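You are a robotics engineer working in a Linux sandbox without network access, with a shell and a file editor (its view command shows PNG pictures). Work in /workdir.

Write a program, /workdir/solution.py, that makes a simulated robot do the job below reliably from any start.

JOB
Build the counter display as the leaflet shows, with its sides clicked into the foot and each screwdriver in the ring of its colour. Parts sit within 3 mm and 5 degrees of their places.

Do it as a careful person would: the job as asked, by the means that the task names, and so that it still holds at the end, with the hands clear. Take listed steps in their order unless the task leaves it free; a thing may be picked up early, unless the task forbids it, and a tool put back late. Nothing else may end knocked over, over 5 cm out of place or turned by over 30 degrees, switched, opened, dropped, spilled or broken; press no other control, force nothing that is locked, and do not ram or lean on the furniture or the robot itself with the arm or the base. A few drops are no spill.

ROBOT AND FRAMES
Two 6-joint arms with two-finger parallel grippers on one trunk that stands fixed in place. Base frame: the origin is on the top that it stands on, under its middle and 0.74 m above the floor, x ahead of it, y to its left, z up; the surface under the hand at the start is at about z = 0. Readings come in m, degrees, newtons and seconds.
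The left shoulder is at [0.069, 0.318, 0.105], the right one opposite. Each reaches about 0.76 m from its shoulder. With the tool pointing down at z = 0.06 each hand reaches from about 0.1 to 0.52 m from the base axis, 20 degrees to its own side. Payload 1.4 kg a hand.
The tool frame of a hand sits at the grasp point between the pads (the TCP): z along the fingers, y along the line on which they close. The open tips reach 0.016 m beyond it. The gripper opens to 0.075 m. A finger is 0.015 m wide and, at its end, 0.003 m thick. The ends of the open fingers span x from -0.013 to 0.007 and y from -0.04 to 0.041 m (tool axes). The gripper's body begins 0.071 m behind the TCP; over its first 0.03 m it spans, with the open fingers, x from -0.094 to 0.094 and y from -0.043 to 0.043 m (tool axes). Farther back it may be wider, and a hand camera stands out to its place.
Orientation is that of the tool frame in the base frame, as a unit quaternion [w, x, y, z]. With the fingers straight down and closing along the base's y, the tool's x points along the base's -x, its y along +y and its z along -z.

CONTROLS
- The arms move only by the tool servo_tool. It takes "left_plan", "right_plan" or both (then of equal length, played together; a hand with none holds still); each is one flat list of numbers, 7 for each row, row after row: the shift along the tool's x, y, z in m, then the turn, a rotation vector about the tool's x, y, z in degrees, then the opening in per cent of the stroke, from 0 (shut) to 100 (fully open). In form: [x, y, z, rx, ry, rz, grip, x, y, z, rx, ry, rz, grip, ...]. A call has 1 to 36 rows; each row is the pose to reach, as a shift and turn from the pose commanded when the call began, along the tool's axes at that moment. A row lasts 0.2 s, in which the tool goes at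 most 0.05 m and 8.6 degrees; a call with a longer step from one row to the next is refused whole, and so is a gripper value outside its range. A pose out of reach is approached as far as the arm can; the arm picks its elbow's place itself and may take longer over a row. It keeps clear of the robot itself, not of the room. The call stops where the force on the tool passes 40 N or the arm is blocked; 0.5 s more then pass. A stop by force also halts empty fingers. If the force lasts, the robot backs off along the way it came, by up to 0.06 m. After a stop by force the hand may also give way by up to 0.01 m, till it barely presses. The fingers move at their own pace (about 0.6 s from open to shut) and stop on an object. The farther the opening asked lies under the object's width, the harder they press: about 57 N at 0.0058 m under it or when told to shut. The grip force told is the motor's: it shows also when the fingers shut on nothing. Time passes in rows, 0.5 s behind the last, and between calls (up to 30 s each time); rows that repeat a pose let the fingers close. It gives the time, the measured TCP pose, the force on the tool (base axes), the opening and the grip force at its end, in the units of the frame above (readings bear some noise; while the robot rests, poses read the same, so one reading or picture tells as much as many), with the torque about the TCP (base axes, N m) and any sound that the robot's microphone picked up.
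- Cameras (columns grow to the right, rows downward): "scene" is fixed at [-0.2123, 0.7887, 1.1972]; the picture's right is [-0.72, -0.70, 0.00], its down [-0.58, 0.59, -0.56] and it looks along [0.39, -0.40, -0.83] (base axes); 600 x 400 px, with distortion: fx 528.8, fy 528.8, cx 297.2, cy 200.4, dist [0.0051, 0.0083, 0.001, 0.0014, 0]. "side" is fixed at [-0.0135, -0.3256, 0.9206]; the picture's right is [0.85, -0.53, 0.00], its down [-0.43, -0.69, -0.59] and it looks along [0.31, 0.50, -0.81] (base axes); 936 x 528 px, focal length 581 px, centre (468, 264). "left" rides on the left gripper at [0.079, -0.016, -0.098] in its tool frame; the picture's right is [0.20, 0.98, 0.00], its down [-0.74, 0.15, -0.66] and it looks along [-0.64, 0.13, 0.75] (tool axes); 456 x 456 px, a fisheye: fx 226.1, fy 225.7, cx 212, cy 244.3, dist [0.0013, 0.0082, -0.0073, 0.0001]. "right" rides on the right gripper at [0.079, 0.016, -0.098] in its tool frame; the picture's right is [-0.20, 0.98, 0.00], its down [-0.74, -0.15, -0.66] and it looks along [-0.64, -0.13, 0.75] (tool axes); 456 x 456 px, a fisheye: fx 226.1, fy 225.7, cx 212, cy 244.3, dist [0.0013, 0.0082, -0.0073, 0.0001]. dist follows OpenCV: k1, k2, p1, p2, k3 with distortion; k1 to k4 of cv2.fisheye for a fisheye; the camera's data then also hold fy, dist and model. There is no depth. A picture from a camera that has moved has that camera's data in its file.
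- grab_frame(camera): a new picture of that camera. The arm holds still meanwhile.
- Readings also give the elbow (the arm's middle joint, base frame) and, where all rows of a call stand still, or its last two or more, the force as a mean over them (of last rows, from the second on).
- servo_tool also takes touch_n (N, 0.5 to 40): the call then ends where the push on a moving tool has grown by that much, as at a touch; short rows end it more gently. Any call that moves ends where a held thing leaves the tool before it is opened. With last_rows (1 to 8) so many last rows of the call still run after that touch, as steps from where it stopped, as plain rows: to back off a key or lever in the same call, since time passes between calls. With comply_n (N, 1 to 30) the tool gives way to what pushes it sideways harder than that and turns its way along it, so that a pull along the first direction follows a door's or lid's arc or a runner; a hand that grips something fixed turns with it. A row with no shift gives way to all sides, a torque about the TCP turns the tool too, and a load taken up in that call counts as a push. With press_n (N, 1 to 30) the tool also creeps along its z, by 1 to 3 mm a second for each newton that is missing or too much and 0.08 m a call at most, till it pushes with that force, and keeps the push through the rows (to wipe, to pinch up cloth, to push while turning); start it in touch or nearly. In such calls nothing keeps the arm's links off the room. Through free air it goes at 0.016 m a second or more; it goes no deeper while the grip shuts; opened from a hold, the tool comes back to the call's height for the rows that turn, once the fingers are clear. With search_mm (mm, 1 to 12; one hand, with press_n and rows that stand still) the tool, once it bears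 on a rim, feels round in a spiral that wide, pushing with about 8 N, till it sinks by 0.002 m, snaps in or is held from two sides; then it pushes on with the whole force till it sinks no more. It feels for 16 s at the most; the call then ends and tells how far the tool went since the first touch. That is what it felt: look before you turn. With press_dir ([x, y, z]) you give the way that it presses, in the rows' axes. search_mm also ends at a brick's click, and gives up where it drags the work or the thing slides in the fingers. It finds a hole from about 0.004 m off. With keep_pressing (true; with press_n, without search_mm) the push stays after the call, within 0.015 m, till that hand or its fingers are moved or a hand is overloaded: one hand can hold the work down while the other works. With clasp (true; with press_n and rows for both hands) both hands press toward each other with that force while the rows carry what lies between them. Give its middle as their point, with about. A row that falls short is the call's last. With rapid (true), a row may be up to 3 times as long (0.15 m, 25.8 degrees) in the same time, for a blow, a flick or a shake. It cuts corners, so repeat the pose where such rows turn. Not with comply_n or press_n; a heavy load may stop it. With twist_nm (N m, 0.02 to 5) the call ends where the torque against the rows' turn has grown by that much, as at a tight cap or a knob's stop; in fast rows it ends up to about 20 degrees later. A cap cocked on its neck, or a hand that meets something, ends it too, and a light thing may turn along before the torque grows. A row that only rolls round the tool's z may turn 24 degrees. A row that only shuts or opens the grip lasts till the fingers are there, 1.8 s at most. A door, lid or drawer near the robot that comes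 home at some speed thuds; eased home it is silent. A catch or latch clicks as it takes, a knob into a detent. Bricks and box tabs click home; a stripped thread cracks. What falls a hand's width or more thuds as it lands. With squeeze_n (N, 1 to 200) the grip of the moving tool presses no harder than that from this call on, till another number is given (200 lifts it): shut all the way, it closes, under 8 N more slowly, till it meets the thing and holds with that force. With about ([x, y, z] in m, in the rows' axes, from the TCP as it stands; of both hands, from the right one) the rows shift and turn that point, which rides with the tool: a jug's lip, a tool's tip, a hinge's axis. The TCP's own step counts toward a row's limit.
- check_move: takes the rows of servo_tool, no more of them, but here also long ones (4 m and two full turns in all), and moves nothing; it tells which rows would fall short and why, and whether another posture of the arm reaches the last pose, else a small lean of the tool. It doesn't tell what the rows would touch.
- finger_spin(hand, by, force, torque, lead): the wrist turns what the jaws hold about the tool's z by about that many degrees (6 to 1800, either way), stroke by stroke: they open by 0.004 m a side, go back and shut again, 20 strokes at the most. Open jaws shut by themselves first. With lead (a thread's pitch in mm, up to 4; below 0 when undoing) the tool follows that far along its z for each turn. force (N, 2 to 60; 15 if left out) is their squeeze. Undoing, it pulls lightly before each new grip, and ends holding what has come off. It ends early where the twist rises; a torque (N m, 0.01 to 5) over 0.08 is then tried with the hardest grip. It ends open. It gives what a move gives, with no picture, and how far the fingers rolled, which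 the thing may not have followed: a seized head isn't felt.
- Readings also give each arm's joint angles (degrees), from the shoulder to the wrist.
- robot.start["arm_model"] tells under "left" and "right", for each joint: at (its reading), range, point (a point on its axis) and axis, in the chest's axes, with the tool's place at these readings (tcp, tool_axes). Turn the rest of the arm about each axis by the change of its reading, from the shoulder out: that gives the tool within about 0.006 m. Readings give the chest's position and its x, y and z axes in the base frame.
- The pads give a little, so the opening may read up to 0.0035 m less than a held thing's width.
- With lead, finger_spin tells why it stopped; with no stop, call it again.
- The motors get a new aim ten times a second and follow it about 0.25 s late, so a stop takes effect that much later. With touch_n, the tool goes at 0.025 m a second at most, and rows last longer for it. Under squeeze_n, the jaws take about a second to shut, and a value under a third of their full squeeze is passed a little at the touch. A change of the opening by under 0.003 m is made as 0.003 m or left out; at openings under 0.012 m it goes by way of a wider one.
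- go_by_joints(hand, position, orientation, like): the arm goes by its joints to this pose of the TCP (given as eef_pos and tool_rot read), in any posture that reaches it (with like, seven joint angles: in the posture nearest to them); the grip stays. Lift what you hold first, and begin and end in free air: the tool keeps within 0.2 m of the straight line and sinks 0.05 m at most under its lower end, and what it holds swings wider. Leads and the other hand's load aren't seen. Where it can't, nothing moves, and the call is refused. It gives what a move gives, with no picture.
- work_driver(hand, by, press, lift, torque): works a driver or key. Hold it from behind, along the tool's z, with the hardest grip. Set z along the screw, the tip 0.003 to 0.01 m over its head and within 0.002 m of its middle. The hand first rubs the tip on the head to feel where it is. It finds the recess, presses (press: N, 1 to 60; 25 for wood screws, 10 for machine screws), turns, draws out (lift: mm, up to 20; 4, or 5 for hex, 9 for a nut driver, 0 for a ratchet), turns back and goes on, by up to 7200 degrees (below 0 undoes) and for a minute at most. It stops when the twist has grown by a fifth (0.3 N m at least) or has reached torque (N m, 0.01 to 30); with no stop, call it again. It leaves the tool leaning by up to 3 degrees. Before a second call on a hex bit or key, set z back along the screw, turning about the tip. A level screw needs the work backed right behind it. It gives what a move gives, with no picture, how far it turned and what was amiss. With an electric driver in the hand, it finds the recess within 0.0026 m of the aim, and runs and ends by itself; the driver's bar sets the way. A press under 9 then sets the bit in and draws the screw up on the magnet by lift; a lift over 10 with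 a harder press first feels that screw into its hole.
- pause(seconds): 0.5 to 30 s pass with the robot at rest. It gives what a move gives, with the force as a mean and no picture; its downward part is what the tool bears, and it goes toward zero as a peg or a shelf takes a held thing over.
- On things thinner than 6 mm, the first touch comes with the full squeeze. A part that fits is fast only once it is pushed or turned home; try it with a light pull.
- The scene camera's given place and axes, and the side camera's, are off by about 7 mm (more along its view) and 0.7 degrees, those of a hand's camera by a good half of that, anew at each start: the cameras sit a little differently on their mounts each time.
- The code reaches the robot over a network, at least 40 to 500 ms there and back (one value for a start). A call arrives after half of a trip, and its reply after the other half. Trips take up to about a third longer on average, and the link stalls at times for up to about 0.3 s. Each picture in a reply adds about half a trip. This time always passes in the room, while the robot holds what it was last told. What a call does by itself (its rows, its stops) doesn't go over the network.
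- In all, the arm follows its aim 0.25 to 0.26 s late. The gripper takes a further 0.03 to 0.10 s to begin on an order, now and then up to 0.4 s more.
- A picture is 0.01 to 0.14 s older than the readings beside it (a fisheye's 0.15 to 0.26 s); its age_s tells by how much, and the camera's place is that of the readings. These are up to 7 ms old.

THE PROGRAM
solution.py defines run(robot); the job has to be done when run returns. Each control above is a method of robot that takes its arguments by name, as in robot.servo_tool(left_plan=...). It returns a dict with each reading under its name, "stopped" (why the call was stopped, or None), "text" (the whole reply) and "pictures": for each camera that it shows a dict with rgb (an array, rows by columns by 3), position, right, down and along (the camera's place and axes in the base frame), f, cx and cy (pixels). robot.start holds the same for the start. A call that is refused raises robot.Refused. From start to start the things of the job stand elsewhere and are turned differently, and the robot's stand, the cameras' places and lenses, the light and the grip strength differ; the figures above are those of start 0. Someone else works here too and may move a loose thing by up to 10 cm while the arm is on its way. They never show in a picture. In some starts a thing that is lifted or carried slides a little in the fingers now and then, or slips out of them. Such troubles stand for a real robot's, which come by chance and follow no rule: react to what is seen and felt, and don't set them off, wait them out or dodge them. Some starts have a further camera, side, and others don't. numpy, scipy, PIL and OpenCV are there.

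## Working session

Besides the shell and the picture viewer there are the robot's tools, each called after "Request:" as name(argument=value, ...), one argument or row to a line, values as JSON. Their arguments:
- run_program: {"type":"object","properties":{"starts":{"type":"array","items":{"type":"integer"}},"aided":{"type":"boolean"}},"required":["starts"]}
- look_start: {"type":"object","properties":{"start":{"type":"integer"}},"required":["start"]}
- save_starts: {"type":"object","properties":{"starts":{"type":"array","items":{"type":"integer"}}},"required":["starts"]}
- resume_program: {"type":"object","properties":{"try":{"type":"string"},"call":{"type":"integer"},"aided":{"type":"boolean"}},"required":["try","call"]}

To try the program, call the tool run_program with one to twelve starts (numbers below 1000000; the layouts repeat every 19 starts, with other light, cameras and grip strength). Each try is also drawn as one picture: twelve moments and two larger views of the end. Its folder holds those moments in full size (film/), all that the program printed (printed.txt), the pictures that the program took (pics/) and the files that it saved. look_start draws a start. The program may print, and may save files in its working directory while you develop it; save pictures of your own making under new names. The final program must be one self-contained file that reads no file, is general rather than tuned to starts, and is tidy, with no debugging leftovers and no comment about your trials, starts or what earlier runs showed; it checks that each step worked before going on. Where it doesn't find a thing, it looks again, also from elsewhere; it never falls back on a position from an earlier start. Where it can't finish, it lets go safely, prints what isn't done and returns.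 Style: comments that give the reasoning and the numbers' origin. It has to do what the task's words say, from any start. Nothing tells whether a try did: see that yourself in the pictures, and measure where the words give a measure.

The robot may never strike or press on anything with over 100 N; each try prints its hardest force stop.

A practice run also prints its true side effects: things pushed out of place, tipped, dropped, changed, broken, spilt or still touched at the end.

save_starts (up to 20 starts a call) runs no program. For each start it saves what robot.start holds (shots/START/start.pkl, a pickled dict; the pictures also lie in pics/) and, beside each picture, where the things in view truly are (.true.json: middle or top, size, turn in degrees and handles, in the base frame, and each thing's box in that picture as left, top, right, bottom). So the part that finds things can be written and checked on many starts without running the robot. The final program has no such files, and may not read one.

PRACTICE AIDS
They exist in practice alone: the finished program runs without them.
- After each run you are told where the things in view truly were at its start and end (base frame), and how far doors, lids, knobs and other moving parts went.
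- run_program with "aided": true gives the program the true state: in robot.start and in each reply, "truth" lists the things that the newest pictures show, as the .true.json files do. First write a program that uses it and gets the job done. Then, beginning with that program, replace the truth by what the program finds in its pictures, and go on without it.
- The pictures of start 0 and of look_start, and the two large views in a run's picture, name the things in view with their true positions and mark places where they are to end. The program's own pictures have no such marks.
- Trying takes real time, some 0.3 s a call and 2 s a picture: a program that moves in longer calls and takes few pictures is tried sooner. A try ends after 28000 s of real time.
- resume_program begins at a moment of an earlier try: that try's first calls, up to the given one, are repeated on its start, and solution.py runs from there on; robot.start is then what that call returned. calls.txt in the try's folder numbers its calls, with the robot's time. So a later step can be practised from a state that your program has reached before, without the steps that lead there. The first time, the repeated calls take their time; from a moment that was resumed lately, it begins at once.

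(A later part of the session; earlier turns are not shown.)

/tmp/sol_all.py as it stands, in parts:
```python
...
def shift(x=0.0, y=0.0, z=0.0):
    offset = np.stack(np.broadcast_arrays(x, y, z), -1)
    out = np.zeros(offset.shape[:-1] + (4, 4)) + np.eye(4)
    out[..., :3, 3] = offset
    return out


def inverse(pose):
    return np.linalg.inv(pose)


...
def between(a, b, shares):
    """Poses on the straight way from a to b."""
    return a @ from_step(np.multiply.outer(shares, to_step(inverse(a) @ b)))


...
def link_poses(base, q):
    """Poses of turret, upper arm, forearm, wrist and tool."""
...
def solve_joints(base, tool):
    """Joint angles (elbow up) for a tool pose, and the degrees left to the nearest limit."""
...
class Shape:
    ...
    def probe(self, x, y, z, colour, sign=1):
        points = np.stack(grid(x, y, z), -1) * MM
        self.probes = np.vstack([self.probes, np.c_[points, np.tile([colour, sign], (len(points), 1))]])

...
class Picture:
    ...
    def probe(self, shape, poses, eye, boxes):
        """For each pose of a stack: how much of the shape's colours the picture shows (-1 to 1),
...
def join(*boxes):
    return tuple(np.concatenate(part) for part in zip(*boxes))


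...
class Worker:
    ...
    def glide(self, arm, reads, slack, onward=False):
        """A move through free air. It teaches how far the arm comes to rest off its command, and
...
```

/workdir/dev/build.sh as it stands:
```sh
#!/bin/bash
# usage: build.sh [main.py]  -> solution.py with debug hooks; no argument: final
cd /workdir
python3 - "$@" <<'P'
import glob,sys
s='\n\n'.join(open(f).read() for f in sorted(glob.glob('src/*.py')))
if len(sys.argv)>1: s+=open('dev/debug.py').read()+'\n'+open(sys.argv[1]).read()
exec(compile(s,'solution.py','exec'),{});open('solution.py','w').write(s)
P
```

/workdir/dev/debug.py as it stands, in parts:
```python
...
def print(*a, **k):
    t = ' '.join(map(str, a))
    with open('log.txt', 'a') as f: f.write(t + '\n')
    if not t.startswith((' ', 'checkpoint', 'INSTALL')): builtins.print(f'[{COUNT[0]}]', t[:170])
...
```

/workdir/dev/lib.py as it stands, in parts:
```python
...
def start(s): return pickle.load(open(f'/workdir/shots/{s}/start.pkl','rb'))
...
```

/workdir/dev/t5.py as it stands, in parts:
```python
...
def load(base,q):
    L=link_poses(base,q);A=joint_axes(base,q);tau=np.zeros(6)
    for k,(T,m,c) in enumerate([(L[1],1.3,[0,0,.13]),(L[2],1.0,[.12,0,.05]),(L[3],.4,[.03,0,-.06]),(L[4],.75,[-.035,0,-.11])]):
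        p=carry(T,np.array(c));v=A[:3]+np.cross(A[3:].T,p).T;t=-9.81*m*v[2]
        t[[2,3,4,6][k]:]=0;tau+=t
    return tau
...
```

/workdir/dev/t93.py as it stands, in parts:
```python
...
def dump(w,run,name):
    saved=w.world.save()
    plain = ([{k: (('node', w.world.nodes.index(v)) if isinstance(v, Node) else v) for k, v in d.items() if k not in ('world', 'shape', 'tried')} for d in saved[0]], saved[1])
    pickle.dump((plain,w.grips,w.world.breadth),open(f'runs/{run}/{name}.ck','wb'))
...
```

```bash
cd /workdir && cat dev/debug.py dev/x0.py dev/t118.py dev/t110.py
```

```text
# ---- development only ----
import pickle, time, sys
np.set_printoptions(precision=2, suppress=True, linewidth=200)
import builtins
def print(*a, **k):
    t = ' '.join(map(str, a))
    with open('log.txt', 'a') as f: f.write(t + '\n')
    if not t.startswith((' ', 'checkpoint', 'INSTALL')): builtins.print(f'[{COUNT[0]}]', t[:170])
def mmdeg(T): return to_step(T) * [1e3, 1e3, 1e3, 57.3, 57.3, 57.3]
def draw(picture, sights, scale=2, gamma=.8):
    im = (255 * (picture.data['rgb'] / 255.) ** gamma).astype('uint8')[..., ::-1]
    im = cv2.resize(im, None, fx=scale, fy=scale, interpolation=cv2.INTER_CUBIC)
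    eye = picture.camera.place()
    for s in sights:
        px, _ = s.project(eye)
        ok = (np.abs(((s.found - px) * s.normals).sum(1)) < 1.2) & (s.clear > .2)
        for p, o in zip(px, ok):
            q = ((p + .5) * scale - 1).round().astype(int)
            if 0 <= q[0] < im.shape[1] - 1 and 0 <= q[1] < im.shape[0] - 1: im[q[1]:q[1] + 2, q[0]:q[0] + 2] = (0, 255, 0) if o else (0, 0, 255)
    return im
def short(n): return n.replace('-hole rail', '').replace(' driver', '').replace(' side', '')
_look, _snap, _play = Worker.look, Worker.snap, Worker.play
COUNT = [0, 0]
def snap(self, name):
    COUNT[1] += 1
    return _snap(self, name)
def look(self, name, picture=None, ignore=()):
    picture = picture or self.snap(name)
    before = picture.camera.place(); saved = self.world.save()
    out = _look(self, name, picture, ignore)
    COUNT[0] += 1
    print(f'  look {COUNT[0]} {name} c{COUNT[1]} t{LAST[0]["time"]:.0f}', mmdeg(inverse(before) @ picture.camera.place()).round(1),
          ' '.join(f'{short(t.name)}:{s.support:.2f}/{s.worth.sum():.0f}' for t, s in out[1].items()), flush=True)
    if SAVE:
        cv2.imwrite(f'look{COUNT[0]:03d}.jpg', draw(picture, out[1].values()), [cv2.IMWRITE_JPEG_QUALITY, 88])
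        plain = ([{k: (('node', self.world.nodes.index(v)) if isinstance(v, Node) else v) for k, v in d.items() if k not in ('world', 'shape', 'tried')} for d in saved[0]], saved[1].astype('float32'))
        pickle.dump((name, picture.data, plain), open(f'look{COUNT[0]:03d}.pkl', 'wb'))
    return out
LAST = [{'time': 0}]
class Spy:
    def __init__(s, robot): s.robot, s.start, s.Refused = robot, robot.start, robot.Refused
    def grab_frame(s, **k): return s.robot.grab_frame(**k)
    def servo_tool(s, **k):
        COUNT[1] += 1
        r = LAST[0] = s.robot.servo_tool(**k); h = list(k)[0][:-5]
        if r['stopped'] or r.get('heard'): print('   call', COUNT[1], r['stopped'], r.get('heard'), 'F', r[h + '_force'], 'w', r[h + '_width'])
        return r
_init = Worker.__init__
def init(self, robot):
    if hasattr(robot, 'Refused'): pickle.dump(dict(robot.start), open('start.pkl', 'wb'))
    _init(self, Spy(robot) if hasattr(robot, 'Refused') else robot)
Worker.__init__ = init
def force(arm): return np.array(LAST[0][arm.name + '_force'])
_find = World.find
def find(self, picture, thing, low, high, mark=0):
    out = _find(self, picture, thing, low, high, mark)
    if out > mark: print('     found', short(thing.name), round(out, 2), (thing.place()[:3, 3] * 1e3).round())
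    return out
World.find = find
Worker.look, Worker.snap = look, snap
SAVE = True
def show(self):
    for t in self.things.values():
        if t.pose is None: print('  ', t.name, 'MISSING'); continue
        p = t.place(); J = adjoint(inverse(p)) @ t.slope(); sd = np.sqrt(np.diag(J @ self.world.cover @ J.T)) * [1e3, 1e3, 1e3, 57, 57, 57]
        print('  ', short(t.name), (p[:3, 3] * 1e3).round(0), round(float(heading(-p[:3, 2] if t.name in DRIVERS else p[:3, 0]))), sd.round(1))
    for a in self.arms.values(): print('  ', a.name, np.degrees(a.errors[:12]), a.errors[12:] * [1e3, 1e3, 1e3, 57, 57, 57])
def checkpoint(self, name):
    saved = self.world.save()
    plain = ([{k: (('node', self.world.nodes.index(v)) if isinstance(v, Node) else v) for k, v in d.items() if k not in ('world', 'shape', 'tried')} for d in saved[0]], saved[1])
    pickle.dump((plain, self.grips, self.world.breadth), open(name + '.ck', 'wb')); print('checkpoint', name, 'call', COUNT[1], 'time', LAST[0]['time'])
def revive(world, plain):
    world.restore(([{k: (world.nodes[v[1]] if isinstance(v, tuple) and v[0] == 'node' else v) for k, v in d.items()} for d in plain[0]], plain[1].astype(float)))
def resume(cls, robot, run, name):
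    import glob
    d = sorted(glob.glob(f'/workdir/runs/{run}*'), key=len)[0]
    class R: pass
    r = R(); r.start = pickle.load(open(f'{d}/start.pkl', 'rb'))
    self = cls(r); self.robot = Spy(robot); pickle.dump(r.start, open('start.pkl', 'wb'))
    plain, self.grips, self.world.breadth = pickle.load(open(f'{d}/{name}.ck', 'rb')); revive(self.world, plain)
    return self
def wrapm(cls, name, before=None, after=None):
    old = getattr(cls, name)
    def new(self, *a, **k):
        if before: before(self, *a)
        out = old(self, *a, **k)
        if after: after(self, out, *a)
        return out
    new.__name__ = name; setattr(cls, name, new)
def holdtext(h): return f'at {(h[:3,3]*1e3).round(0)} z {h[:3,2]} x {h[:3,0]}'
wrapm(Planner, 'pick', None, lambda s, o: print(' PICK', s.thing.name, o[0].name, holdtext(o[1])))
wrapm(Planner, 'meeting', None, lambda s, o, *a: print(' MEET', o[0].round(), holdtext(o[1])))
wrapm(Handler, 'lay_down', lambda s, t, sp, h: print(' LAY', t.name, sp[:3, 3]))
wrapm(Handler, 'search', lambda s, t: print(' SEARCH', t.name))
def _cl(s, o, arm, t, hold, holds): s.hold0 = hold; print('   clamp w', arm.width, mmdeg(t.pose @ hold).round(1))
wrapm(Handler, 'clamp', None, _cl)
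wrapm(Handler, 'inspect', None, lambda s, o, arm, *a: print('     in hand w', arm.width, mmdeg(s.held(arm).pose @ getattr(s, 'hold0', inverse(s.held(arm).pose))).round(1)))
wrapm(World, 'refit', None, lambda s, o, S, *a: o and print('     refit', S[0].thing.name))
SEAT = [None]
def seattext(): return str((SEAT[0].offsets() * 1e3).ravel().round(1)) + ' rot ' + str(mmdeg(inverse(SEAT[0].goal) @ inverse(SEAT[0].base.place()) @ SEAT[0].part.place())[3:].round(1))
wrapm(Builder, 'insert', lambda s, seat: SEAT.__setitem__(0, seat))
def _in(s, seat): SEAT[0] = seat; print('INSTALL', seat.part.name, 't', LAST[0]['time'], 'call', COUNT[1])
def _done(s, o, seat): print(' DONE', seat.part.name, seattext()); checkpoint(s, short(seat.part.name))
wrapm(Builder, 'install', _in, _done)
wrapm(Worker, 'bear', None, lambda s, o, arm, tool, *f: SEAT[0] and SEAT[0].part.pose is not None and print('     bear', f, seattext(), 'F', force(arm)))
wrapm(Builder, 'face_front', None, lambda s, o: (show(s), checkpoint(s, 'front')))
wrapm(Builder, 'post', None, lambda s, o, seat: checkpoint(s, short(seat.part.name) + '_above'))
wrapm(Builder, 'sight_in', None, lambda s, o, seat: print('     seen', seattext()))
wrapm(Builder, 'confirm', None, lambda s, o, seat, *a: print('     confirm', seattext()))
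wrapm(Builder, 'press', lambda s, *a: print(' PRESS', a[1]))
wrapm(Builder, 'review', lambda s: print(' REVIEW'))
wrapm(Builder, 'release', lambda s, seat: checkpoint(s, short(seat.part.name) + '_in'))
wrapm(World, 'find_near', None, lambda s, o, p, t, *a: o and t.name == 'foot' and print(' FOOT MOVED'))
wrapm(Builder, 'slide', lambda s, way: print(' SLIDE', [(*(p[:2,3]*1e3).round().tolist(), round(heading(p[:3,0]))) for p in way[[0,3,-4,-1]]]), lambda s, o, way: print(' SLID', s.things['foot'].place()[:2,3]*1e3, heading(s.things['foot'].place()[:3,0])))
wrapm(Handler, 'examine', None, lambda s, o, arms, t, *a: t.name == 'foot' and print('     foot', t.place()[:2,3]*1e3, heading(t.place()[:3,0]).round(1), 'w', arms[0].width))
wrapm(Builder, 'drag', None, lambda s, o, arm, pose, hold: print('     drag', mmdeg(inverse(pose) @ arm.place() @ inverse(hold)).round(1), round(s.friction, 1), force(arm)))
wrapm(Builder, 'outlook', None, lambda s, o, *a: print(' OUTLOOK', round(o, 2)))
wrapm(Builder, 'set_foot', None, lambda s, o: checkpoint(s, 'foot'))

_glide = Worker.glide
def glide(self, arm, reads, slack, onward=False):
    far, turned = gap(np.array([arm.aim, *reads[:-1]]), np.array(reads)); way = np.maximum(far, 0.003 * turned).sum()
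    q0, aim0, rec = arm.read_joints, arm.aim, []
    def spy(a, r, *b, **k):
        _play(self, a, r, *b, **k); rec.append((arm.read, arm.read_joints, force(arm)))
    self.play = spy
    try: _glide(self, arm, reads, slack, onward)
    finally:
        del self.play
        if rec:
            with open('glide.txt', 'a') as f:
                f.write(' '.join(f'{v:.2f}' for v in [COUNT[1], arm.name == 'right', way * 1e3, slack * 1e3, len(rec) - 1, *((rec[0][0] - reads[-1])[:3, 3] * 1e3), *q0, *solve_joints(arm.base, aim0)[0], *solve_joints(arm.base, reads[-1])[0], *rec[0][1], *rec[0][2]]) + '\n')
Worker.glide = glide

exec(open('/workdir/dev/lib.py').read())
np.set_printoptions(precision=1,suppress=True,linewidth=200)
allr=[]
for run in sys.argv[1:]:
  for d in sorted(glob.glob('/workdir/runs/'+run+'*')):
    if not os.path.exists(d+'/glide.txt'): continue
    A=np.loadtxt(d+'/glide.txt');G=[np.eye(4),np.eye(4)];base=[shift(.06,.3,.1051),shift(.06,-.3,.1051)]
    stops='stopped' in open(d+'/log.txt').read()
    for n,r in enumerate(A):
        k=int(r[1]);way=r[2]/1e3
        aim=link_poses(base[k],r[20:26])[-1];read=link_poses(base[k],r[26:32])[-1]
        cmd=G[k]@aim
        e=np.r_[(read-cmd)[:3,3]*1e3,gap(cmd,read)[1]];old=np.r_[(read-aim)[:3,3]*1e3,gap(aim,read)[1]]
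        dq=r[26:32]-solve_joints(base[k],cmd)[0]
        allr.append([way,*e,*old,*dq,stops])
        if len(sys.argv)==2 and len(run)>8: print(int(r[0]),k,round(r[2]),e,old,dq)
        new=read if r[4] else between(aim,read,min(1,.5+way/.04))
        if r[4]: cmd=G[k]@read
        G[k]=cmd@inverse(new)
R=np.array(allr);R=R[R[:,-1]==0]
for lo,hi in((0,.01),(.01,.05),(.05,.3),(.3,5)):
    m=(R[:,0]>=lo)&(R[:,0]<hi)
    print(lo,hi,m.sum(),'cmd',np.percentile(np.linalg.norm(R[m,1:4],axis=1),[50,90,99]),np.percentile(R[m,4],[50,90,99]),'aim',np.percentile(np.linalg.norm(R[m,5:8],axis=1),[50,90,99]),np.percentile(R[m,8],[50,90,99]))
exec(open('/workdir/dev/lib.py').read())
k=int(sorted(glob.glob('/workdir/runs/060_start144/look*.pkl'))[-1][-7:-4])
w=load_ck('060_start144','three')
w,name,pic=load_look('060_start144',k,w)
W=w.world
t=W.things['two-hole rail']
print(t.place()[:3,3],heading(t.place()[:3,0]),t.lost)
seat=w.seats[3]
for narrow in (False,True):
    p=Planner(W,t,seat.releases(),seat.rise,seat.ignore,narrow=narrow)
    H=p.holds
    for arm in p.arms:
        tools=t.place()@H.poses
        sp=p.space(arm,H.opening)
        j,room=arm.solve(tools)
        cl=sp.clearance(j,low=True)
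        j2,room2=arm.solve(tools@shift(z=-H.back)); cl2=sp.clearance(j2,low=True)
        j3,room3=arm.solve(up(H.lift)@tools); cl3=sp.clearance(j3,low=True)
        print(arm.name,narrow,'wanted',p.wanted[p.arms.index(arm)].max())
        o=np.argsort(-np.minimum(np.minimum(room,10)/1000,cl))[:8]
        for i in o: print('  ',(H.poses[i][:3,3]*1e3).round(),H.poses[i][:3,2],H.poses[i][:3,0],j[i].round(),room[i].round(),room2[i].round(),room3[i].round(),(cl[i]*1e3).round(1),(cl2[i]*1e3).round(1),(cl3[i]*1e3).round(1))
```

```bash
cd /workdir && sed -n 1,185p src/a_geometry.py; ls runs | wc -l; ls runs/*/glide.txt | wc -l
```

```text
import contextlib
import itertools

import cv2
import numpy as np
from scipy.spatial.transform import Rotation

MM = 0.001
HANDS = ("left", "right")


class Trouble(Exception):
    """A step did not work out; the text says what was seen or felt."""


class HeldUp(Trouble):
    """Something kept the arm from its aim."""


# ---------------------------------------------------------------------------------------------
# Poses (4 x 4, m and degrees; most helpers also take stacks of them)
# ---------------------------------------------------------------------------------------------

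def turn(axis, degrees):
    """Pose that turns about axis 0, 1 or 2."""
    angle = np.radians(degrees)
    i, j = (axis + 1) % 3, (axis + 2) % 3
    out = np.zeros(np.shape(angle) + (4, 4))
    out[..., 3, 3] = out[..., axis, axis] = 1
    out[..., i, i] = out[..., j, j] = np.cos(angle)
    out[..., j, i] = np.sin(angle)
    out[..., i, j] = -np.sin(angle)
    return out


def shift(x=0.0, y=0.0, z=0.0):
    offset = np.stack(np.broadcast_arrays(x, y, z), -1)
    out = np.zeros(offset.shape[:-1] + (4, 4)) + np.eye(4)
    out[..., :3, 3] = offset
    return out


def inverse(pose):
    return np.linalg.inv(pose)


def carry(pose, points):
    """The points (n x 3) moved by the pose or by each pose of a stack."""
    return np.asarray(points, float) @ np.swapaxes(pose[..., :3, :3], -1, -2) + (
        pose[..., None, :3, 3] if np.ndim(points) > 1 else pose[..., :3, 3])


def from_step(step):
    """Pose from six numbers: shift (m) and rotation vector (rad)."""
    step = np.asarray(step, float)
    out = shift(step[..., 0], step[..., 1], step[..., 2])
    out[..., :3, :3] = Rotation.from_rotvec(step[..., 3:]).as_matrix()
    return out


def to_step(pose):
    return np.concatenate([pose[..., :3, 3], Rotation.from_matrix(pose[..., :3, :3]).as_rotvec()], -1)


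def gap(a, b):
    """How far two poses lie apart: m and degrees."""
    step = to_step(inverse(a) @ b)
    return np.linalg.norm(step[..., :3], axis=-1), np.degrees(np.linalg.norm(step[..., 3:], axis=-1))


def between(a, b, shares):
    """Poses on the straight way from a to b."""
    return a @ from_step(np.multiply.outer(shares, to_step(inverse(a) @ b)))


def adjoint(pose):
    """Takes a small step (see from_step) in the pose's own axes to one in the outer axes."""
    out = np.zeros((6, 6))
    out[:3, :3] = out[3:, 3:] = pose[:3, :3]
    out[:3, 3:] = np.cross(pose[:3, 3], pose[:3, :3].T).T
    return out


def spread(mm, degrees):
    """Standard deviations of a step; each argument is one number or three."""
    return np.r_[np.broadcast_to(mm, 3) * MM, np.radians(np.broadcast_to(degrees, 3))]


def heading(direction):
    return np.degrees(np.arctan2(direction[..., 1], direction[..., 0]))


def wrap(degrees):
    return (degrees + 180) % 360 - 180


def unit(vectors):
    return vectors / np.maximum(np.linalg.norm(vectors, axis=-1, keepdims=True), 1e-12)


def ramp(x, zero, one):
    return np.clip((x - zero) / (one - zero), 0, 1)


def box_distance(local, half):
    beyond = np.abs(local) - half
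    return np.linalg.norm(np.maximum(beyond, 0), axis=-1) + np.minimum(beyond.max(-1), 0)


def grid(*axes):
    """All combinations of the given values, one flat array for each argument."""
    return [a.ravel() for a in np.meshgrid(*axes, indexing="ij")]


# ---------------------------------------------------------------------------------------------
# Kinematics. Lengths and ranges are those of robot.start["arm_model"] with its joints put upright.
# Joints: base yaw, shoulder, elbow, wrist pitch, wrist yaw, roll, in the same sense for both arms.
# ---------------------------------------------------------------------------------------------

SHOULDER_OUT, UPPER_ARM, FOREARM, FOREARM_RISE, WRIST = 0.02, 0.264, 0.245, 0.06, 0.074
WRIST_TO_TCP = shift(0.044, 0, 0.1663)
DOWN = turn(1, 180)
JOINT_LOW = np.array([-148.0, -88, 2, -88, -88, -118])
JOINT_HIGH = np.array([148.0, 118, 175, 88, 88, 118])


def link_poses(base, q):
    """Poses of turret, upper arm, forearm, wrist and tool."""
    turret = base @ turn(2, q[..., 0])
    upper = turret @ shift(SHOULDER_OUT) @ turn(1, q[..., 1])
    fore = upper @ shift(z=UPPER_ARM) @ turn(1, q[..., 2] - 90)
    wrist = fore @ shift(FOREARM, 0, FOREARM_RISE) @ turn(1, q[..., 3] - 90)
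    tool = wrist @ shift(z=-WRIST) @ turn(0, -q[..., 4]) @ DOWN @ turn(2, q[..., 5]) @ WRIST_TO_TCP
    return turret, upper, fore, wrist, tool


def joint_axes(base, q):
    """The steps of the tool in base axes (see from_step) for one radian of each joint: 6 x 6."""
    turret, upper, fore, wrist, tool = link_poses(base, q)
    centre = wrist @ shift(z=-WRIST)
    frames = [(turret, 2, 1), (upper, 1, 1), (fore, 1, 1), (wrist, 1, 1), (centre, 0, -1),
              (tool @ inverse(WRIST_TO_TCP), 2, 1)]
    return np.stack([sign * adjoint(frame)[:, 3 + axis] for frame, axis, sign in frames], 1)


def weight_torques(q):
    """Rough torques (N m) of the arm's own weight on its joints; only their trend matters."""
    shoulder, fore, pitch = np.radians(np.moveaxis(np.cumsum(q[..., 1:4], -1), -1, 0))
    yaw, roll = np.radians(q[..., 4]), np.radians(q[..., 5])
    on_pitch = np.sin(pitch) * (0.8 + 0.45 * np.cos(yaw))
    on_elbow = on_pitch + 4.0 * np.sin(fore) - 1.1 * np.cos(fore)
    return np.stack([0 * yaw, on_elbow + 7.2 * np.sin(shoulder), on_elbow, on_pitch, 0.45 * np.cos(pitch) * np.sin(yaw),
                     -0.07 * np.sin(pitch) * np.sin(roll)], -1)


def solve_joints(base, tool):
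    """Joint angles (elbow up) for a tool pose, and the degrees left to the nearest limit."""
    tool = inverse(base) @ tool
    centre = (tool @ inverse(WRIST_TO_TCP))[..., :3, 3]
    yaw = heading(centre)
    along = (turn(2, -yaw) @ tool)[..., :3, 2]
    wrist_yaw = -np.degrees(np.arcsin(np.clip(along[..., 1], -1, 1)))
    pitch = (np.arctan2(along[..., 0], along[..., 2]) + 0.5) % (2 * np.pi) - 0.5
    radius = np.hypot(centre[..., 0], centre[..., 1])
    out = radius - SHOULDER_OUT - WRIST * np.sin(pitch)
    up = centre[..., 2] - WRIST * np.cos(pitch)
    fore = np.hypot(FOREARM, FOREARM_RISE)
    cosine = (out ** 2 + up ** 2 - UPPER_ARM ** 2 - fore ** 2) / (2 * UPPER_ARM * fore)
    bend = np.arccos(np.clip(cosine, -1, 1))
    shoulder = np.degrees(np.arctan2(out, up) - np.arctan2(fore * np.sin(bend), UPPER_ARM + fore * np.cos(bend)))
    elbow = np.degrees(bend + np.arctan2(FOREARM_RISE, FOREARM))
    pitch = np.degrees(pitch)
    rest = inverse(turn(2, yaw) @ turn(1, pitch - 180) @ turn(0, -wrist_yaw) @ DOWN) @ tool
    q = np.stack([yaw, shoulder, elbow, pitch - shoulder - elbow, wrist_yaw, heading(rest[..., :3, 0])], -1)
    return q, np.where(cosine < 1, joint_room(q), -1.0)


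def joint_room(q):
    """Degrees to the nearest limit. Postures near the singular ones (elbow stretched, wrist turned
    square, wrist over the base axis) count as limits: small tool moves need wide joint moves there."""
    room = np.minimum(q - JOINT_LOW, JOINT_HIGH - q).min(-1)
    shoulder, fore, pitch = np.radians(np.moveaxis(np.cumsum(q[..., 1:4], -1), -1, 0))
    radius = (SHOULDER_OUT + UPPER_ARM * np.sin(shoulder) + FOREARM * np.sin(fore)
              - FOREARM_RISE * np.cos(fore) + WRIST * np.sin(pitch))
    return np.minimum.reduce([room, (q[..., 2] - 25) / 2, 78 - np.abs(q[..., 4]), (radius - 0.09) * 300])
194
72
```

```bash
cd /workdir && cat > dev/t120.py <<'P'
exec(open('/workdir/dev/lib.py').read())
np.set_printoptions(precision=1,suppress=True,linewidth=200)
rows=[]
for d in sorted(glob.glob('/workdir/runs/*')):
    if not os.path.exists(d+'/glide.txt'): continue
    A=np.loadtxt(d+'/glide.txt')
    if A.ndim<2: continue
    if 'checkpoint front' not in open(d+'/log.txt').read(): continue
    G=[np.eye(4),np.eye(4)];base=[shift(.06,.3,.1051),shift(.06,-.3,.1051)]
    stops=[int(l.split()[1]) for l in open(d+'/log.txt') if l.startswith('   call') and l.split()[2]!='None']
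    for n,r in enumerate(A):
        if stops and r[0]>=stops[0]: break
        k=int(r[1]);way=r[2]/1e3
        aim=link_poses(base[k],r[20:26])[-1];read=link_poses(base[k],r[26:32])[-1]
        cmd=G[k]@aim
        dq=r[26:32]-solve_joints(base[k],cmd)[0]
        rows.append((d[-12:],int(r[0]),k,r[26:32],dq,r[32:35]))
        new=read if r[4] else between(aim,read,min(1,.5+way/.04))
        if r[4]: cmd=G[k]@read
        G[k]=cmd@inverse(new)
pickle.dump(rows,open('/tmp/rows.pkl','wb'))
Q=np.array([r[3] for r in rows]);D=np.array([r[4] for r in rows])
print(len(Q),np.percentile(np.abs(D),[50,90,99,99.9],axis=0))
last=None
for r in rows:
    if np.abs(r[4]).max()>4.5:
        key=(r[0],r[1]//25)
        if key!=last: print(*r)
        last=key
P
python3 dev/t120.py | head -70
```

```text
13089 [[ 0.1  0.2  0.3  0.3  0.2  0.2]
 [ 0.4  0.6  0.7  0.9  0.7  0.5]
 [ 1.4  1.4  1.8  1.9  1.4  1.2]
 [ 3.   4.7  9.4 11.5  4.3 17.4]]
051_start104 400 1 [ 76.5 -34.3 154.7  14.4   4.9 -11.9] [-0.2 -0.6 -9.9 15.  -0.5  3.2] [-0.3  1.  -0.3]
051_start104 425 1 [ 74.2  25.6 104.4  67.9  12.8 -41. ] [-0.5  0.2 -6.4 10.4 -2.5  0.3] [-0.1  0.   0.3]
051_start104 451 1 [-46.  -34.7 105.   55.   -0.9   0. ] [  7.1   2.8 -13.    9.9   9.7   1.8] [-0.7  1.5 -2.5]
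051_start104 494 1 [ 37.9 -29.6 111.3  65.   -0.5   8.7] [  2.8   7.9 -12.5   9.1   2.4   2.9] [-0.2 -0.8 -1.1]
054_start103 125 0 [  3.2  -3.6 103.7  73.2 -24.7  90.7] [-1.3 -0.3 -0.  -1.1  5.2  1.3] [ 0.7 -4.9 -0.1]
054_start103 232 0 [  1.4 -37.6 112.2  42.4  27.1 -63.1] [ 2.3 -0.2  0.7 -1.4  6.4 -1.7] [ 0.1 -0.8 -0.6]
054_start103 393 0 [ 69.6  37.4  56.2  70.1  -4.8 -22.8] [-2.4  0.7  5.1 -2.3  2.2 -0.7] [-0.6 -2.1 -0.8]
054_start103 404 0 [ 71.1  40.3  65.6  58.6  -4.8 -20.9] [-2.9  2.   4.6 -2.4  1.4 -0.5] [ 0.2 -0.4 -2.1]
056_start113 586 0 [-35.    2.  105.6  14.1  28.3  42.3] [ 4.5 -2.3 -1.5 -3.2 -9.5  1.9] [ 3.5 13.5  4.9]
060_start145 362 0 [ 54.5 -23.1 117.2  69.6  69.8 -98.1] [-0.   0.4  0.4  0.1 -0.3  5.5] [-4.6  2.2 -1.6]
060_start145 377 0 [ 55.3 -22.4 116.5  71.4  69.5 -98.3] [-0.1  0.2  0.2  0.1 -1.1 14.4] [-10.6   5.1  -4.6]
060_start145 404 0 [ 54.2 -24.6 116.1  72.   68.7 -99.3] [ 0.2  0.3 -0.2  0.9 -0.4 16.4] [-13.5  11.4  -1.3]
060_start145 427 0 [ 53.6  14.2 110.7  54.2  25.1  46. ] [-1.1  4.8 -7.7 -0.6 -2.1  3.7] [-1.1 -1.5 -1.1]
060_start145 453 0 [ 56.3 -20.  113.6  76.   72.1 -96.1] [  4.4  13.1 -12.   25.5   1.1  61.4] [-15.4   8.4  -5.2]
060_start148 467 1 [ 63.7 -28.6 137.7  44.7  48.2  64.9] [113.6   6.6  33.5 -11.7  51.6  67.7] [1.7 0.7 0.4]
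```

```bash
cd /workdir && ls runs/060_start148 | grep -v look; sed -n 465,469p runs/060_start148/calls.txt | cut -c1-600; sed -n 398,402p runs/051_start104/calls.txt | cut -c1-600; grep -h "^   call" runs/0[56]*/log.txt | grep -v "None" | cut -c1-200 | head -20
```

```text
blue.ck
blue_above.ck
blue_in.ck
calls.txt
film
film.png
first.ck
first_above.ck
first_in.ck
foot.ck
front.ck
glide.txt
green.ck
green_above.ck
green_in.ck
log.txt
orange.ck
orange_above.ck
orange_in.ck
pics
printed.txt
red.ck
red_above.ck
red_in.ck
second.ck
second_above.ck
second_in.ck
sign.ck
sign_above.ck
sign_in.ck
solution.py
start.pkl
three.ck
three_above.ck
three_in.ck
two.ck
two_above.ck
two_in.ck
yellow.ck
yellow_above.ck
yellow_in.ck
465 1069.7 s servo_tool
466 1072.8 s servo_tool
467 1073.7 s servo_tool
468 1075.0 s servo_tool
469 1076.3 s servo_tool
398 960.2 s grab_frame
399 962.1 s servo_tool
400 963.7 s servo_tool
401 965.0 s servo_tool
402 966.3 s servo_tool
   call 5 stopped in row 11 (left hand): the arm was blocked; the commanded pose is now the measured one snap F [-5.9, -0.2, 2.7] w 0.0084
   call 96 stopped in row 12 (left hand): the arm was blocked; the commanded pose is now the measured one snap F [-5.0, -0.3, 2.0] w 0.0084
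```

```bash
cd /workdir && cat dev/x21.py dev/x22.py; awk '$1>=396 && $1<=404' runs/051_start104/glide.txt | cut -c1-260;  awk '$1>=464 && $1<=470' runs/060_start148/glide.txt | cut -c1-260
```

```text
class Deaf(str):
    n = 0
    def __add__(s, o): return s
    def __contains__(s, k):
        Deaf.n += 1
        return Deaf.n > 10
def run(robot):
    self = resume(Builder, robot, '046_start90', 'crit')
    seat = SEAT[0] = self.seats[0]; seat.arm = seat.part.parent; seat.hand = seat.goal @ inverse(seat.part.pose)
    spot = seat.offsets().mean(0)[:2]
    self.sink(seat, spot); self.sounds = Deaf(); self.click(seat, spot); self.sounds = ''; self.release(seat)
    print(self.insist(self.install, seat)); self.insist(self.withdraw)
def run(robot):
    self = resume(Builder, robot, '046_start88', 'crit')
    seat = SEAT[0] = self.seats[3]; seat.arm = seat.part.parent; seat.hand = seat.goal @ inverse(seat.part.pose); seat.misses = 1
    for arm in self.arms.values():
        arm.note(robot.start); arm.aim = arm.read
    print('width', seat.arm.width, robot.start['stopped'])
    self.recover()
    print(self.insist(self.install, seat)); self.insist(self.withdraw)
397.00 1.00 296.15 10.00 0.00 -0.31 2.20 3.65 74.39 28.09 95.00 16.34 -25.30 -41.82 74.36 28.08 95.09 16.24 -25.34 -41.91 76.70 -35.97 157.08 12.22 5.15 -13.28 76.49 -34.35 154.71 14.39 4.92 -11.87 -0.90 0.70 0.20
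400.00 1.00 28.34 9.00 1.00 -1.17 1.87 28.15 76.49 -34.35 154.71 14.39 4.92 -11.87 76.49 -34.35 154.71 14.39 4.92 -11.87 76.58 -32.66 162.19 3.35 5.16 -13.49 76.49 -34.34 154.73 14.36 4.92 -11.87 -0.30 1.00 -0.30
404.00 1.00 49.16 10.00 1.00 -0.36 1.67 28.63 76.27 -34.03 147.49 22.88 4.56 -11.10 76.49 -34.34 154.73 14.36 4.92 -11.87 71.91 -31.38 155.75 8.45 3.29 -15.10 71.85 -31.80 147.86 18.82 3.17 -14.03 0.20 1.00 0.20
467.00 1.00 913.71 10.00 1.00 9.51 333.39 -174.96 82.84 29.39 81.16 14.56 50.27 34.41 82.90 29.26 81.35 14.87 50.27 34.56 -45.00 -35.00 105.00 55.00 0.00 0.00 63.67 -28.55 137.67 44.66 48.18 64.88 1.70 0.70 0.40
```

```bash
cd /workdir && cat > dev/x32.py <<'P'
def run(robot):
    builtins.print(robot.start['text']); builtins.print(robot.start['stopped'], list(robot.start))
P
dev/build.sh dev/x32.py
```

```text
(no output)
```

Request:
resume_program(
  try="060_start148",
  call=467,
)

```text
start 148: the program ran to its end; ended at 1074 s after 0 calls; force stops 0; side effects: none; picture: runs/062_start148/film.png
truly, at the start (base frame, m): display foot middle [0.331, 0.259, 0.013], turned -95.0 degrees; display sign middle [0.325, -0.119, 0.06], turned -1.0 degrees; green stubby screwdriver middle [0.153, 0.468, 0.013], turned -18.0 degrees; orange stubby screwdriver middle [0.23, 0.577, 0.013], turned -8.0 degrees; two-hole rail middle [0.196, 0.218, 0.007], turned -81.0 degrees; red screwdriver middle [0.384, 0.523, 0.013], turned 94.0 degrees; blue screwdriver middle [0.415, 0.61, 0.013], turned 85.0 degrees; yellow screwdriver middle [0.385, 0.454, 0.013], turned 88.0 degrees; three-hole rail middle [0.458, 0.198, 0.007], turned -89.0 degrees; stepped display side middle [0.287, 0.021, 0.101], turned -91.0 degrees; stepped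 display side middle [0.286, -0.049, 0.101], turned -91.0 degrees; clear model cover middle [0.425, -0.27, 0.012], turned -90.0 degrees; toothed ratchet wheel middle [0.275, -0.26, 0.025], turned -90.0 degrees; wide bronze bush middle [0.27, -0.35, 0.005], turned -90.0 degrees; yellow selector cam middle [0.265, -0.173, 0.029], turned -20.0 degrees; yellow bit holder carton middle [0.245, 0.81, 0.008], turned 5.0 degrees
truly, at the end (base frame, m): display foot middle [0.331, 0.259, 0.013], turned -95.0 degrees; display sign middle [0.381, 0.254, 0.216], turned -95.0 degrees; green stubby screwdriver middle [0.153, 0.468, 0.013], turned -18.0 degrees; orange stubby screwdriver middle [0.29, 0.224, 0.098], turned -63.0 degrees; two-hole rail middle [0.293, 0.262, 0.081], turned -95.0 degrees; red screwdriver middle [0.351, 0.33, 0.136], turned -118.0 degrees; blue screwdriver middle [0.343, 0.257, 0.136], turned -145.0 degrees; yellow screwdriver middle [0.337, 0.185, 0.136], turned -154.0 degrees; three-hole rail middle [0.344, 0.257, 0.129], turned -95.0 degrees; stepped display side middle [0.342, 0.368, 0.102], turned -95.0 degrees; stepped display side middle [0.321, 0.149, 0.102], turned -95.0 degrees; yellow selector cam middle [0.265, -0.173, 0.029], turned -20.0 degrees; slotted panel rest middle [0.326, -0.049, 0.013], turned -91.0 degrees; toothed ratchet wheel middle [0.275, -0.26, 0.025], turned -90.0 degrees; wide bronze bush middle [0.27, -0.35, 0.005], turned -90.0 degrees; clear model cover middle [0.425, -0.27, 0.012], turned -90.0 degrees
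truly, parts that move: brown mailer right inner wall turns from 90 (shut) to 0 (open) degrees: -0 at the start, -0 to -0 on the way, -0 at the end
time: 1073.7
left_eef_pos: [0.1452, 0.5361, 0.2904]
left_tool_rot: [0.382, -0.509, 0.725, 0.263]
left_force: [0.4, -0.1, -0.3]
left_moment: [-0.03, -0.02, 0.03]
left_width: 0.0386
left_grasp_force: 0.0
left_joint angles: [-70.7, -34.7, 0.0, 104.3, 55.1, 89.1, -0.1]
left_elbow: [0.0168, 0.1769, 0.322]
right_eef_pos: [0.181, -0.0473, 0.0644]
right_tool_rot: [0.442, 0.017, 0.894, 0.072]
right_force: [0.5, -1.1, 0.3]
right_moment: [-0.04, -0.01, 0.02]
right_width: 0.0418
right_grasp_force: 0.0
right_joint angles: [86.1, -9.5, 0.0, 135.5, 38.1, 141.6, 80.5]
right_elbow: [0.058, -0.323, 0.3648]
right hand out of reach, approached as far as the arm can: row 1 (row 1: the arm would meet the robot's body; short by 0.011 m and 1.0 degrees)
right joints allow a turn about the tool's z of: [30.0, -110.0]
chest position: [0.0, -0.0001, 0.105]
chest axes: [[1.0, 0.0, 0.0], [0.0, 1.0, 0.0], [0.0, 0.0, 1.0]]
None ['stopped', 'text', 'time', 'left_eef_pos', 'left_tool_rot', 'left_force', 'left_moment', 'left_width', 'left_grasp_force', 'left_joint angles', 'left_elbow', 'right_eef_pos', 'right_tool_rot', 'right_force', 'right_moment', 'right_width', 'right_grasp_force', 'right_joint angles', 'right_elbow', 'right hand out of reach, approached as far as the arm can', "right joints allow a turn about the tool's z of", 'chest position', 'chest axes', 'pictures', 'arm_model']
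```

Request:
resume_program(
  try="060_start148",
  call=465,
)

```text
start 148: the program ran to its end; ended at 1070 s after 0 calls; force stops 0; side effects: none; picture: runs/063_start148/film.png
truly, at the start (base frame, m): display foot middle [0.331, 0.259, 0.013], turned -95.0 degrees; display sign middle [0.325, -0.119, 0.06], turned -1.0 degrees; green stubby screwdriver middle [0.153, 0.468, 0.013], turned -18.0 degrees; orange stubby screwdriver middle [0.23, 0.577, 0.013], turned -8.0 degrees; two-hole rail middle [0.196, 0.218, 0.007], turned -81.0 degrees; red screwdriver middle [0.384, 0.523, 0.013], turned 94.0 degrees; blue screwdriver middle [0.415, 0.61, 0.013], turned 85.0 degrees; yellow screwdriver middle [0.385, 0.454, 0.013], turned 88.0 degrees; three-hole rail middle [0.458, 0.198, 0.007], turned -89.0 degrees; stepped display side middle [0.287, 0.021, 0.101], turned -91.0 degrees; stepped display side middle [0.286, -0.049, 0.101], turned -91.0 degrees; clear model cover middle [0.425, -0.27, 0.012], turned -90.0 degrees; toothed ratchet wheel middle [0.275, -0.26, 0.025], turned -90.0 degrees; wide bronze bush middle [0.27, -0.35, 0.005], turned -90.0 degrees; yellow selector cam middle [0.265, -0.173, 0.029], turned -20.0 degrees; yellow bit holder carton middle [0.245, 0.81, 0.008], turned 5.0 degrees
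truly, at the end (base frame, m): display foot middle [0.331, 0.259, 0.013], turned -95.0 degrees; display sign middle [0.381, 0.254, 0.216], turned -95.0 degrees; green stubby screwdriver middle [0.153, 0.468, 0.013], turned -18.0 degrees; orange stubby screwdriver middle [0.29, 0.224, 0.098], turned -63.0 degrees; two-hole rail middle [0.293, 0.262, 0.081], turned -95.0 degrees; red screwdriver middle [0.351, 0.33, 0.136], turned -118.0 degrees; blue screwdriver middle [0.343, 0.257, 0.136], turned -145.0 degrees; yellow screwdriver middle [0.337, 0.185, 0.136], turned -154.0 degrees; three-hole rail middle [0.344, 0.257, 0.129], turned -95.0 degrees; stepped display side middle [0.342, 0.368, 0.102], turned -95.0 degrees; stepped display side middle [0.321, 0.149, 0.102], turned -95.0 degrees; yellow selector cam middle [0.265, -0.173, 0.029], turned -20.0 degrees; toothed ratchet wheel middle [0.275, -0.26, 0.025], turned -90.0 degrees; slotted panel rest middle [0.326, -0.049, 0.013], turned -91.0 degrees; wide bronze bush middle [0.27, -0.35, 0.005], turned -90.0 degrees; clear model cover middle [0.425, -0.27, 0.012], turned -90.0 degrees
truly, parts that move: brown mailer right inner wall turns from 90 (shut) to 0 (open) degrees: -0 at the start, -0 to -0 on the way, -0 at the end
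time: 1069.7
left_eef_pos: [0.1452, 0.5361, 0.2904]
left_tool_rot: [0.382, -0.509, 0.725, 0.263]
left_force: [0.4, -0.1, -0.3]
left_mean force: [-0.04, 0.11, 0.34]
left_moment: [-0.01, -0.06, 0.0]
left_width: 0.0386
left_grasp_force: 0.0
left_joint angles: [-70.7, -34.7, 0.0, 104.3, 55.1, 89.1, -0.1]
left_elbow: [0.017, 0.177, 0.3221]
right_eef_pos: [0.2463, -0.1433, 0.1129]
right_tool_rot: [0.448, 0.102, 0.888, 0.014]
right_force: [0.5, 0.4, 0.5]
right_mean force: [0.88, 1.08, 0.57]
right_moment: [-0.02, -0.01, 0.01]
right_width: 0.0418
right_grasp_force: 0.1
right_joint angles: [63.6, -28.6, 0.0, 137.7, 44.6, 138.2, 64.8]
right_elbow: [0.0131, -0.3951, 0.3372]
right joints allow a turn about the tool's z of: [50.0, -200.0]
chest position: [0.0, -0.0001, 0.105]
chest axes: [[1.0, 0.0, 0.0], [0.0, 1.0, 0.0], [0.0, 0.0, 1.0]]
None ['stopped', 'text', 'time', 'left_eef_pos', 'left_tool_rot', 'left_force', 'left_mean force', 'left_moment', 'left_width', 'left_grasp_force', 'left_joint angles', 'left_elbow', 'right_eef_pos', 'right_tool_rot', 'right_force', 'right_mean force', 'right_moment', 'right_width', 'right_grasp_force', 'right_joint angles', 'right_elbow', "right joints allow a turn about the tool's z of", 'chest position', 'chest axes', 'pictures', 'arm_model']
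```

```bash
cd /workdir; cat dev/x31.py; cat runs/061*/printed.txt | head -60; sed -n '/^def arm_boxes/,$p' src/b_shapes.py
```

```text
def run(robot):
    w = Builder(robot); out = []
    for hand, arm in w.arms.items():
        if arm.place()[2, 3] < 0.2: w.rise(arm)
        w.travel(arm, PARK[hand])
    rng = np.random.default_rng(0)
    for hand, sg in (('left', 1), ('right', -1)):
        arm = w.arms[hand]; n = 0
        while n < 45:
            yaw, tilt, y = rng.choice([-90, 90]) + rng.uniform(-50, 50), rng.uniform(-25, 25), rng.uniform(-0.06, 0.06)
            z = rng.choice([0.022, 0.05])
            xs = np.r_[np.arange(0.2, 0.13, -0.02), np.arange(0.13, 0.055, -0.005)]
            tools = shift(xs, y, z) @ turn(2, yaw) @ tilted(tilt)
            q, room = solve_joints(arm.base, tools)
            if room.min() < 4: continue
            n += 1
            safe = q[0].copy(); safe[1:4] = [10, 90, 60]
            qs = np.vstack([np.linspace(arm.read_joints, safe, 9)[1:], np.linspace(safe, q[0], 9)[1:], q[1:]])
            steps = to_step(inverse(arm.aim) @ link_poses(arm.base, qs)[-1])
            rows = np.c_[steps[:, :3], np.degrees(steps[:, 3:]), np.full(len(steps), 70.)]
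            try: r = robot.check_move(**{hand + '_plan': rows.ravel().tolist()})
            except robot.Refused as e:
                print('  refused', e); continue
            out.append((hand, qs, r['text']))
            print('  ', hand, round(yaw), round(tilt), round(y, 3), z, len(qs), r['text'][:260])
    pickle.dump(out, open('probe.pkl', 'wb'))
def arm_boxes(width):
    """What hides things from a camera: boxes round each link of link_poses."""
    turret, upper, fore, wrist, tool = [Shape() for _ in range(5)]
    turret.box((-45, -45, -105), (55, 45, 35))
    upper.box((-38, -45, -30), (38, 45, 300))
    fore.box((-35, -40, -35), (275, 40, 95))
    wrist.box((-35, -35, -105), (105, 35, 35))
    tool.box((-95, -57, -92), (8, 57, -60))
    tool.box((-95, -32, -210), (-10, 32, -92))
    for side in (-1, 1):
        for back, thick, low, high in [(-18, 6, 0, 16), (-32, 9, -15, 0), (-46, 16, -30, -15),
                                       (-60, 22, -45, -30), (-88, 28, -62, -45)]:
            tool.box((back, side * width / MM / 2, low), (8.5, side * (width / MM / 2 + thick), high))
    return [link.boxes for link in (turret, upper, fore, wrist, tool)]


def arm_spheres(width):
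    """Spheres (middle and radius, m) that fill the upper arm, forearm, wrist and hand."""
    upper = [(0, 0, z, 42) for z in (150, 210, 264)]
    fore = [(40, 0, 40, 38), *((x, 0, 60, 34) for x in (90, 130, 170, 210, 245))]
    wrist = [(0, 0, -40, 30), (0, 0, -74, 32), (45, 0, -74, 32), (75, 0, -74, 32)]
    hand = [(x, y, -82, 15) for x in (-80, -56, -32, -8) for y in (-30, -10, 10, 30)]
    hand += [(-44, 0, z, 30) for z in (-110, -135, -160)] + [(-80, 0, -103, 20)]
    hand += [(x, 0, -126, 13) for x in (0, 20, 40, 60)]
    for side in (-1, 1):
        for z, back, thick in [(13.5, -6, 4), (7, -12, 4.5), (0, -18, 5.2), (-8, -25, 6.6), (-17, -33, 9),
                               (-27, -42, 13), (-39, -53, 18), (-52, -70, 23), (-63, -94, 22)]:
            hand += [(x, side * (width / MM + thick) / 2, z, thick / 2)
                     for x in np.linspace(back + thick / 2, 7.5 - thick / 2, 4)]
    return [np.array(spheres) * MM for spheres in (upper, fore, wrist, hand)]
```

```bash
cd /workdir && cat > dev/x32.py <<'P'
def run(robot):
    builtins.print('\n'.join(l for l in robot.start['text'].split('\n') if l.startswith('right')))
P
dev/build.sh dev/x32.py; sed -n 460,468p runs/060_start148/calls.txt; python3 - <<'P'
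import pickle
o=pickle.load(open('/workdir/runs/061_start0/probe.pkl','rb'))
for h,q,t in o[:6]: print(t[:700],'\n')
P
```

```text
460 1057.4 s servo_tool
461 1057.6 s grab_frame
462 1058.8 s grab_frame
463 1062.9 s servo_tool
464 1068.8 s servo_tool
465 1069.7 s servo_tool
466 1072.8 s servo_tool
467 1073.7 s servo_tool
468 1075.0 s servo_tool
left hand would fall short: row 30, 31, 32, 33, 34, 35 (row 30: the arm would meet the robot's body; short by 0.006 m and 0.0 degrees; no clear posture reaches the last pose from here) 

left hand would fall short: row 8, 29, 30, 31, 32, 33, 34, 35 (row 8: joint 4 at its end (1 is at the shoulder); short by 0.081 m and 224.0 degrees; no clear posture reaches the last pose from here) 

left hand would fall short: row 28, 29, 30, 31, 32, 33, 34, 35 (row 28: the arm would meet the robot's body; short by 0.003 m and 0.0 degrees; no clear posture reaches the last pose from here) 

left hand would fall short: row 8, 21, 22, 23, 24, 25, 26, 27, 28, 29, 30, 31, 32, 33, 34, 35 (row 8: joint 4 at its end (1 is at the shoulder); short by 0.079 m and 227.0 degrees; no clear posture reaches the last pose from here) 

left hand would fall short: row 32, 33, 34, 35 (row 32: the arm would meet the robot's body; short by 0.005 m and 0.0 degrees; no clear posture reaches the last pose from here; it does with the tool turned by [3.0, 13.0, -6.0] degrees about the base axes) 

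left hand would fall short: row 29, 30, 31, 32, 33, 34, 35 (row 29: the arm would meet the robot's body; short by 0.005 m and 0.0 degrees; no clear posture reaches the last pose from here) 
```

Request:
resume_program(
  try="060_start148",
  call=464,
)

```text
start 148: the program ran to its end; ended at 1069 s after 0 calls; force stops 0; side effects: none; picture: runs/064_start148/film.png
truly, at the start (base frame, m): display foot middle [0.331, 0.259, 0.013], turned -95.0 degrees; display sign middle [0.325, -0.119, 0.06], turned -1.0 degrees; green stubby screwdriver middle [0.153, 0.468, 0.013], turned -18.0 degrees; orange stubby screwdriver middle [0.23, 0.577, 0.013], turned -8.0 degrees; two-hole rail middle [0.196, 0.218, 0.007], turned -81.0 degrees; red screwdriver middle [0.384, 0.523, 0.013], turned 94.0 degrees; blue screwdriver middle [0.415, 0.61, 0.013], turned 85.0 degrees; yellow screwdriver middle [0.385, 0.454, 0.013], turned 88.0 degrees; three-hole rail middle [0.458, 0.198, 0.007], turned -89.0 degrees; stepped display side middle [0.287, 0.021, 0.101], turned -91.0 degrees; stepped display side middle [0.286, -0.049, 0.101], turned -91.0 degrees; clear model cover middle [0.425, -0.27, 0.012], turned -90.0 degrees; toothed ratchet wheel middle [0.275, -0.26, 0.025], turned -90.0 degrees; wide bronze bush middle [0.27, -0.35, 0.005], turned -90.0 degrees; yellow selector cam middle [0.265, -0.173, 0.029], turned -20.0 degrees; yellow bit holder carton middle [0.245, 0.81, 0.008], turned 5.0 degrees
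truly, at the end (base frame, m): display foot middle [0.331, 0.259, 0.013], turned -95.0 degrees; display sign middle [0.381, 0.254, 0.216], turned -95.0 degrees; green stubby screwdriver middle [0.153, 0.468, 0.013], turned -18.0 degrees; orange stubby screwdriver middle [0.29, 0.224, 0.098], turned -63.0 degrees; two-hole rail middle [0.293, 0.262, 0.081], turned -95.0 degrees; red screwdriver middle [0.351, 0.33, 0.136], turned -118.0 degrees; blue screwdriver middle [0.343, 0.257, 0.136], turned -145.0 degrees; yellow screwdriver middle [0.337, 0.185, 0.136], turned -154.0 degrees; three-hole rail middle [0.344, 0.257, 0.129], turned -95.0 degrees; stepped display side middle [0.342, 0.368, 0.102], turned -95.0 degrees; stepped display side middle [0.321, 0.149, 0.102], turned -95.0 degrees; yellow selector cam middle [0.265, -0.173, 0.029], turned -20.0 degrees; toothed ratchet wheel middle [0.275, -0.26, 0.025], turned -90.0 degrees; slotted panel rest middle [0.326, -0.049, 0.013], turned -91.0 degrees; wide bronze bush middle [0.27, -0.35, 0.005], turned -90.0 degrees; clear model cover middle [0.425, -0.27, 0.012], turned -90.0 degrees
truly, parts that move: brown mailer right inner wall turns from 90 (shut) to 0 (open) degrees: -0 at the start, -0 to -0 on the way, -0 at the end
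right_eef_pos: [0.2463, -0.1433, 0.113]
right_tool_rot: [0.448, 0.102, 0.888, 0.014]
right_force: [0.2, 2.0, 1.1]
right_moment: [0.01, -0.02, 0.02]
right_width: 0.0418
right_grasp_force: 0.0
right_joint angles: [63.6, -28.6, 0.0, 137.7, 44.6, 138.2, 64.8]
right_elbow: [0.013, -0.395, 0.3368]
right joints allow a turn about the tool's z of: [50.0, -200.0]
```

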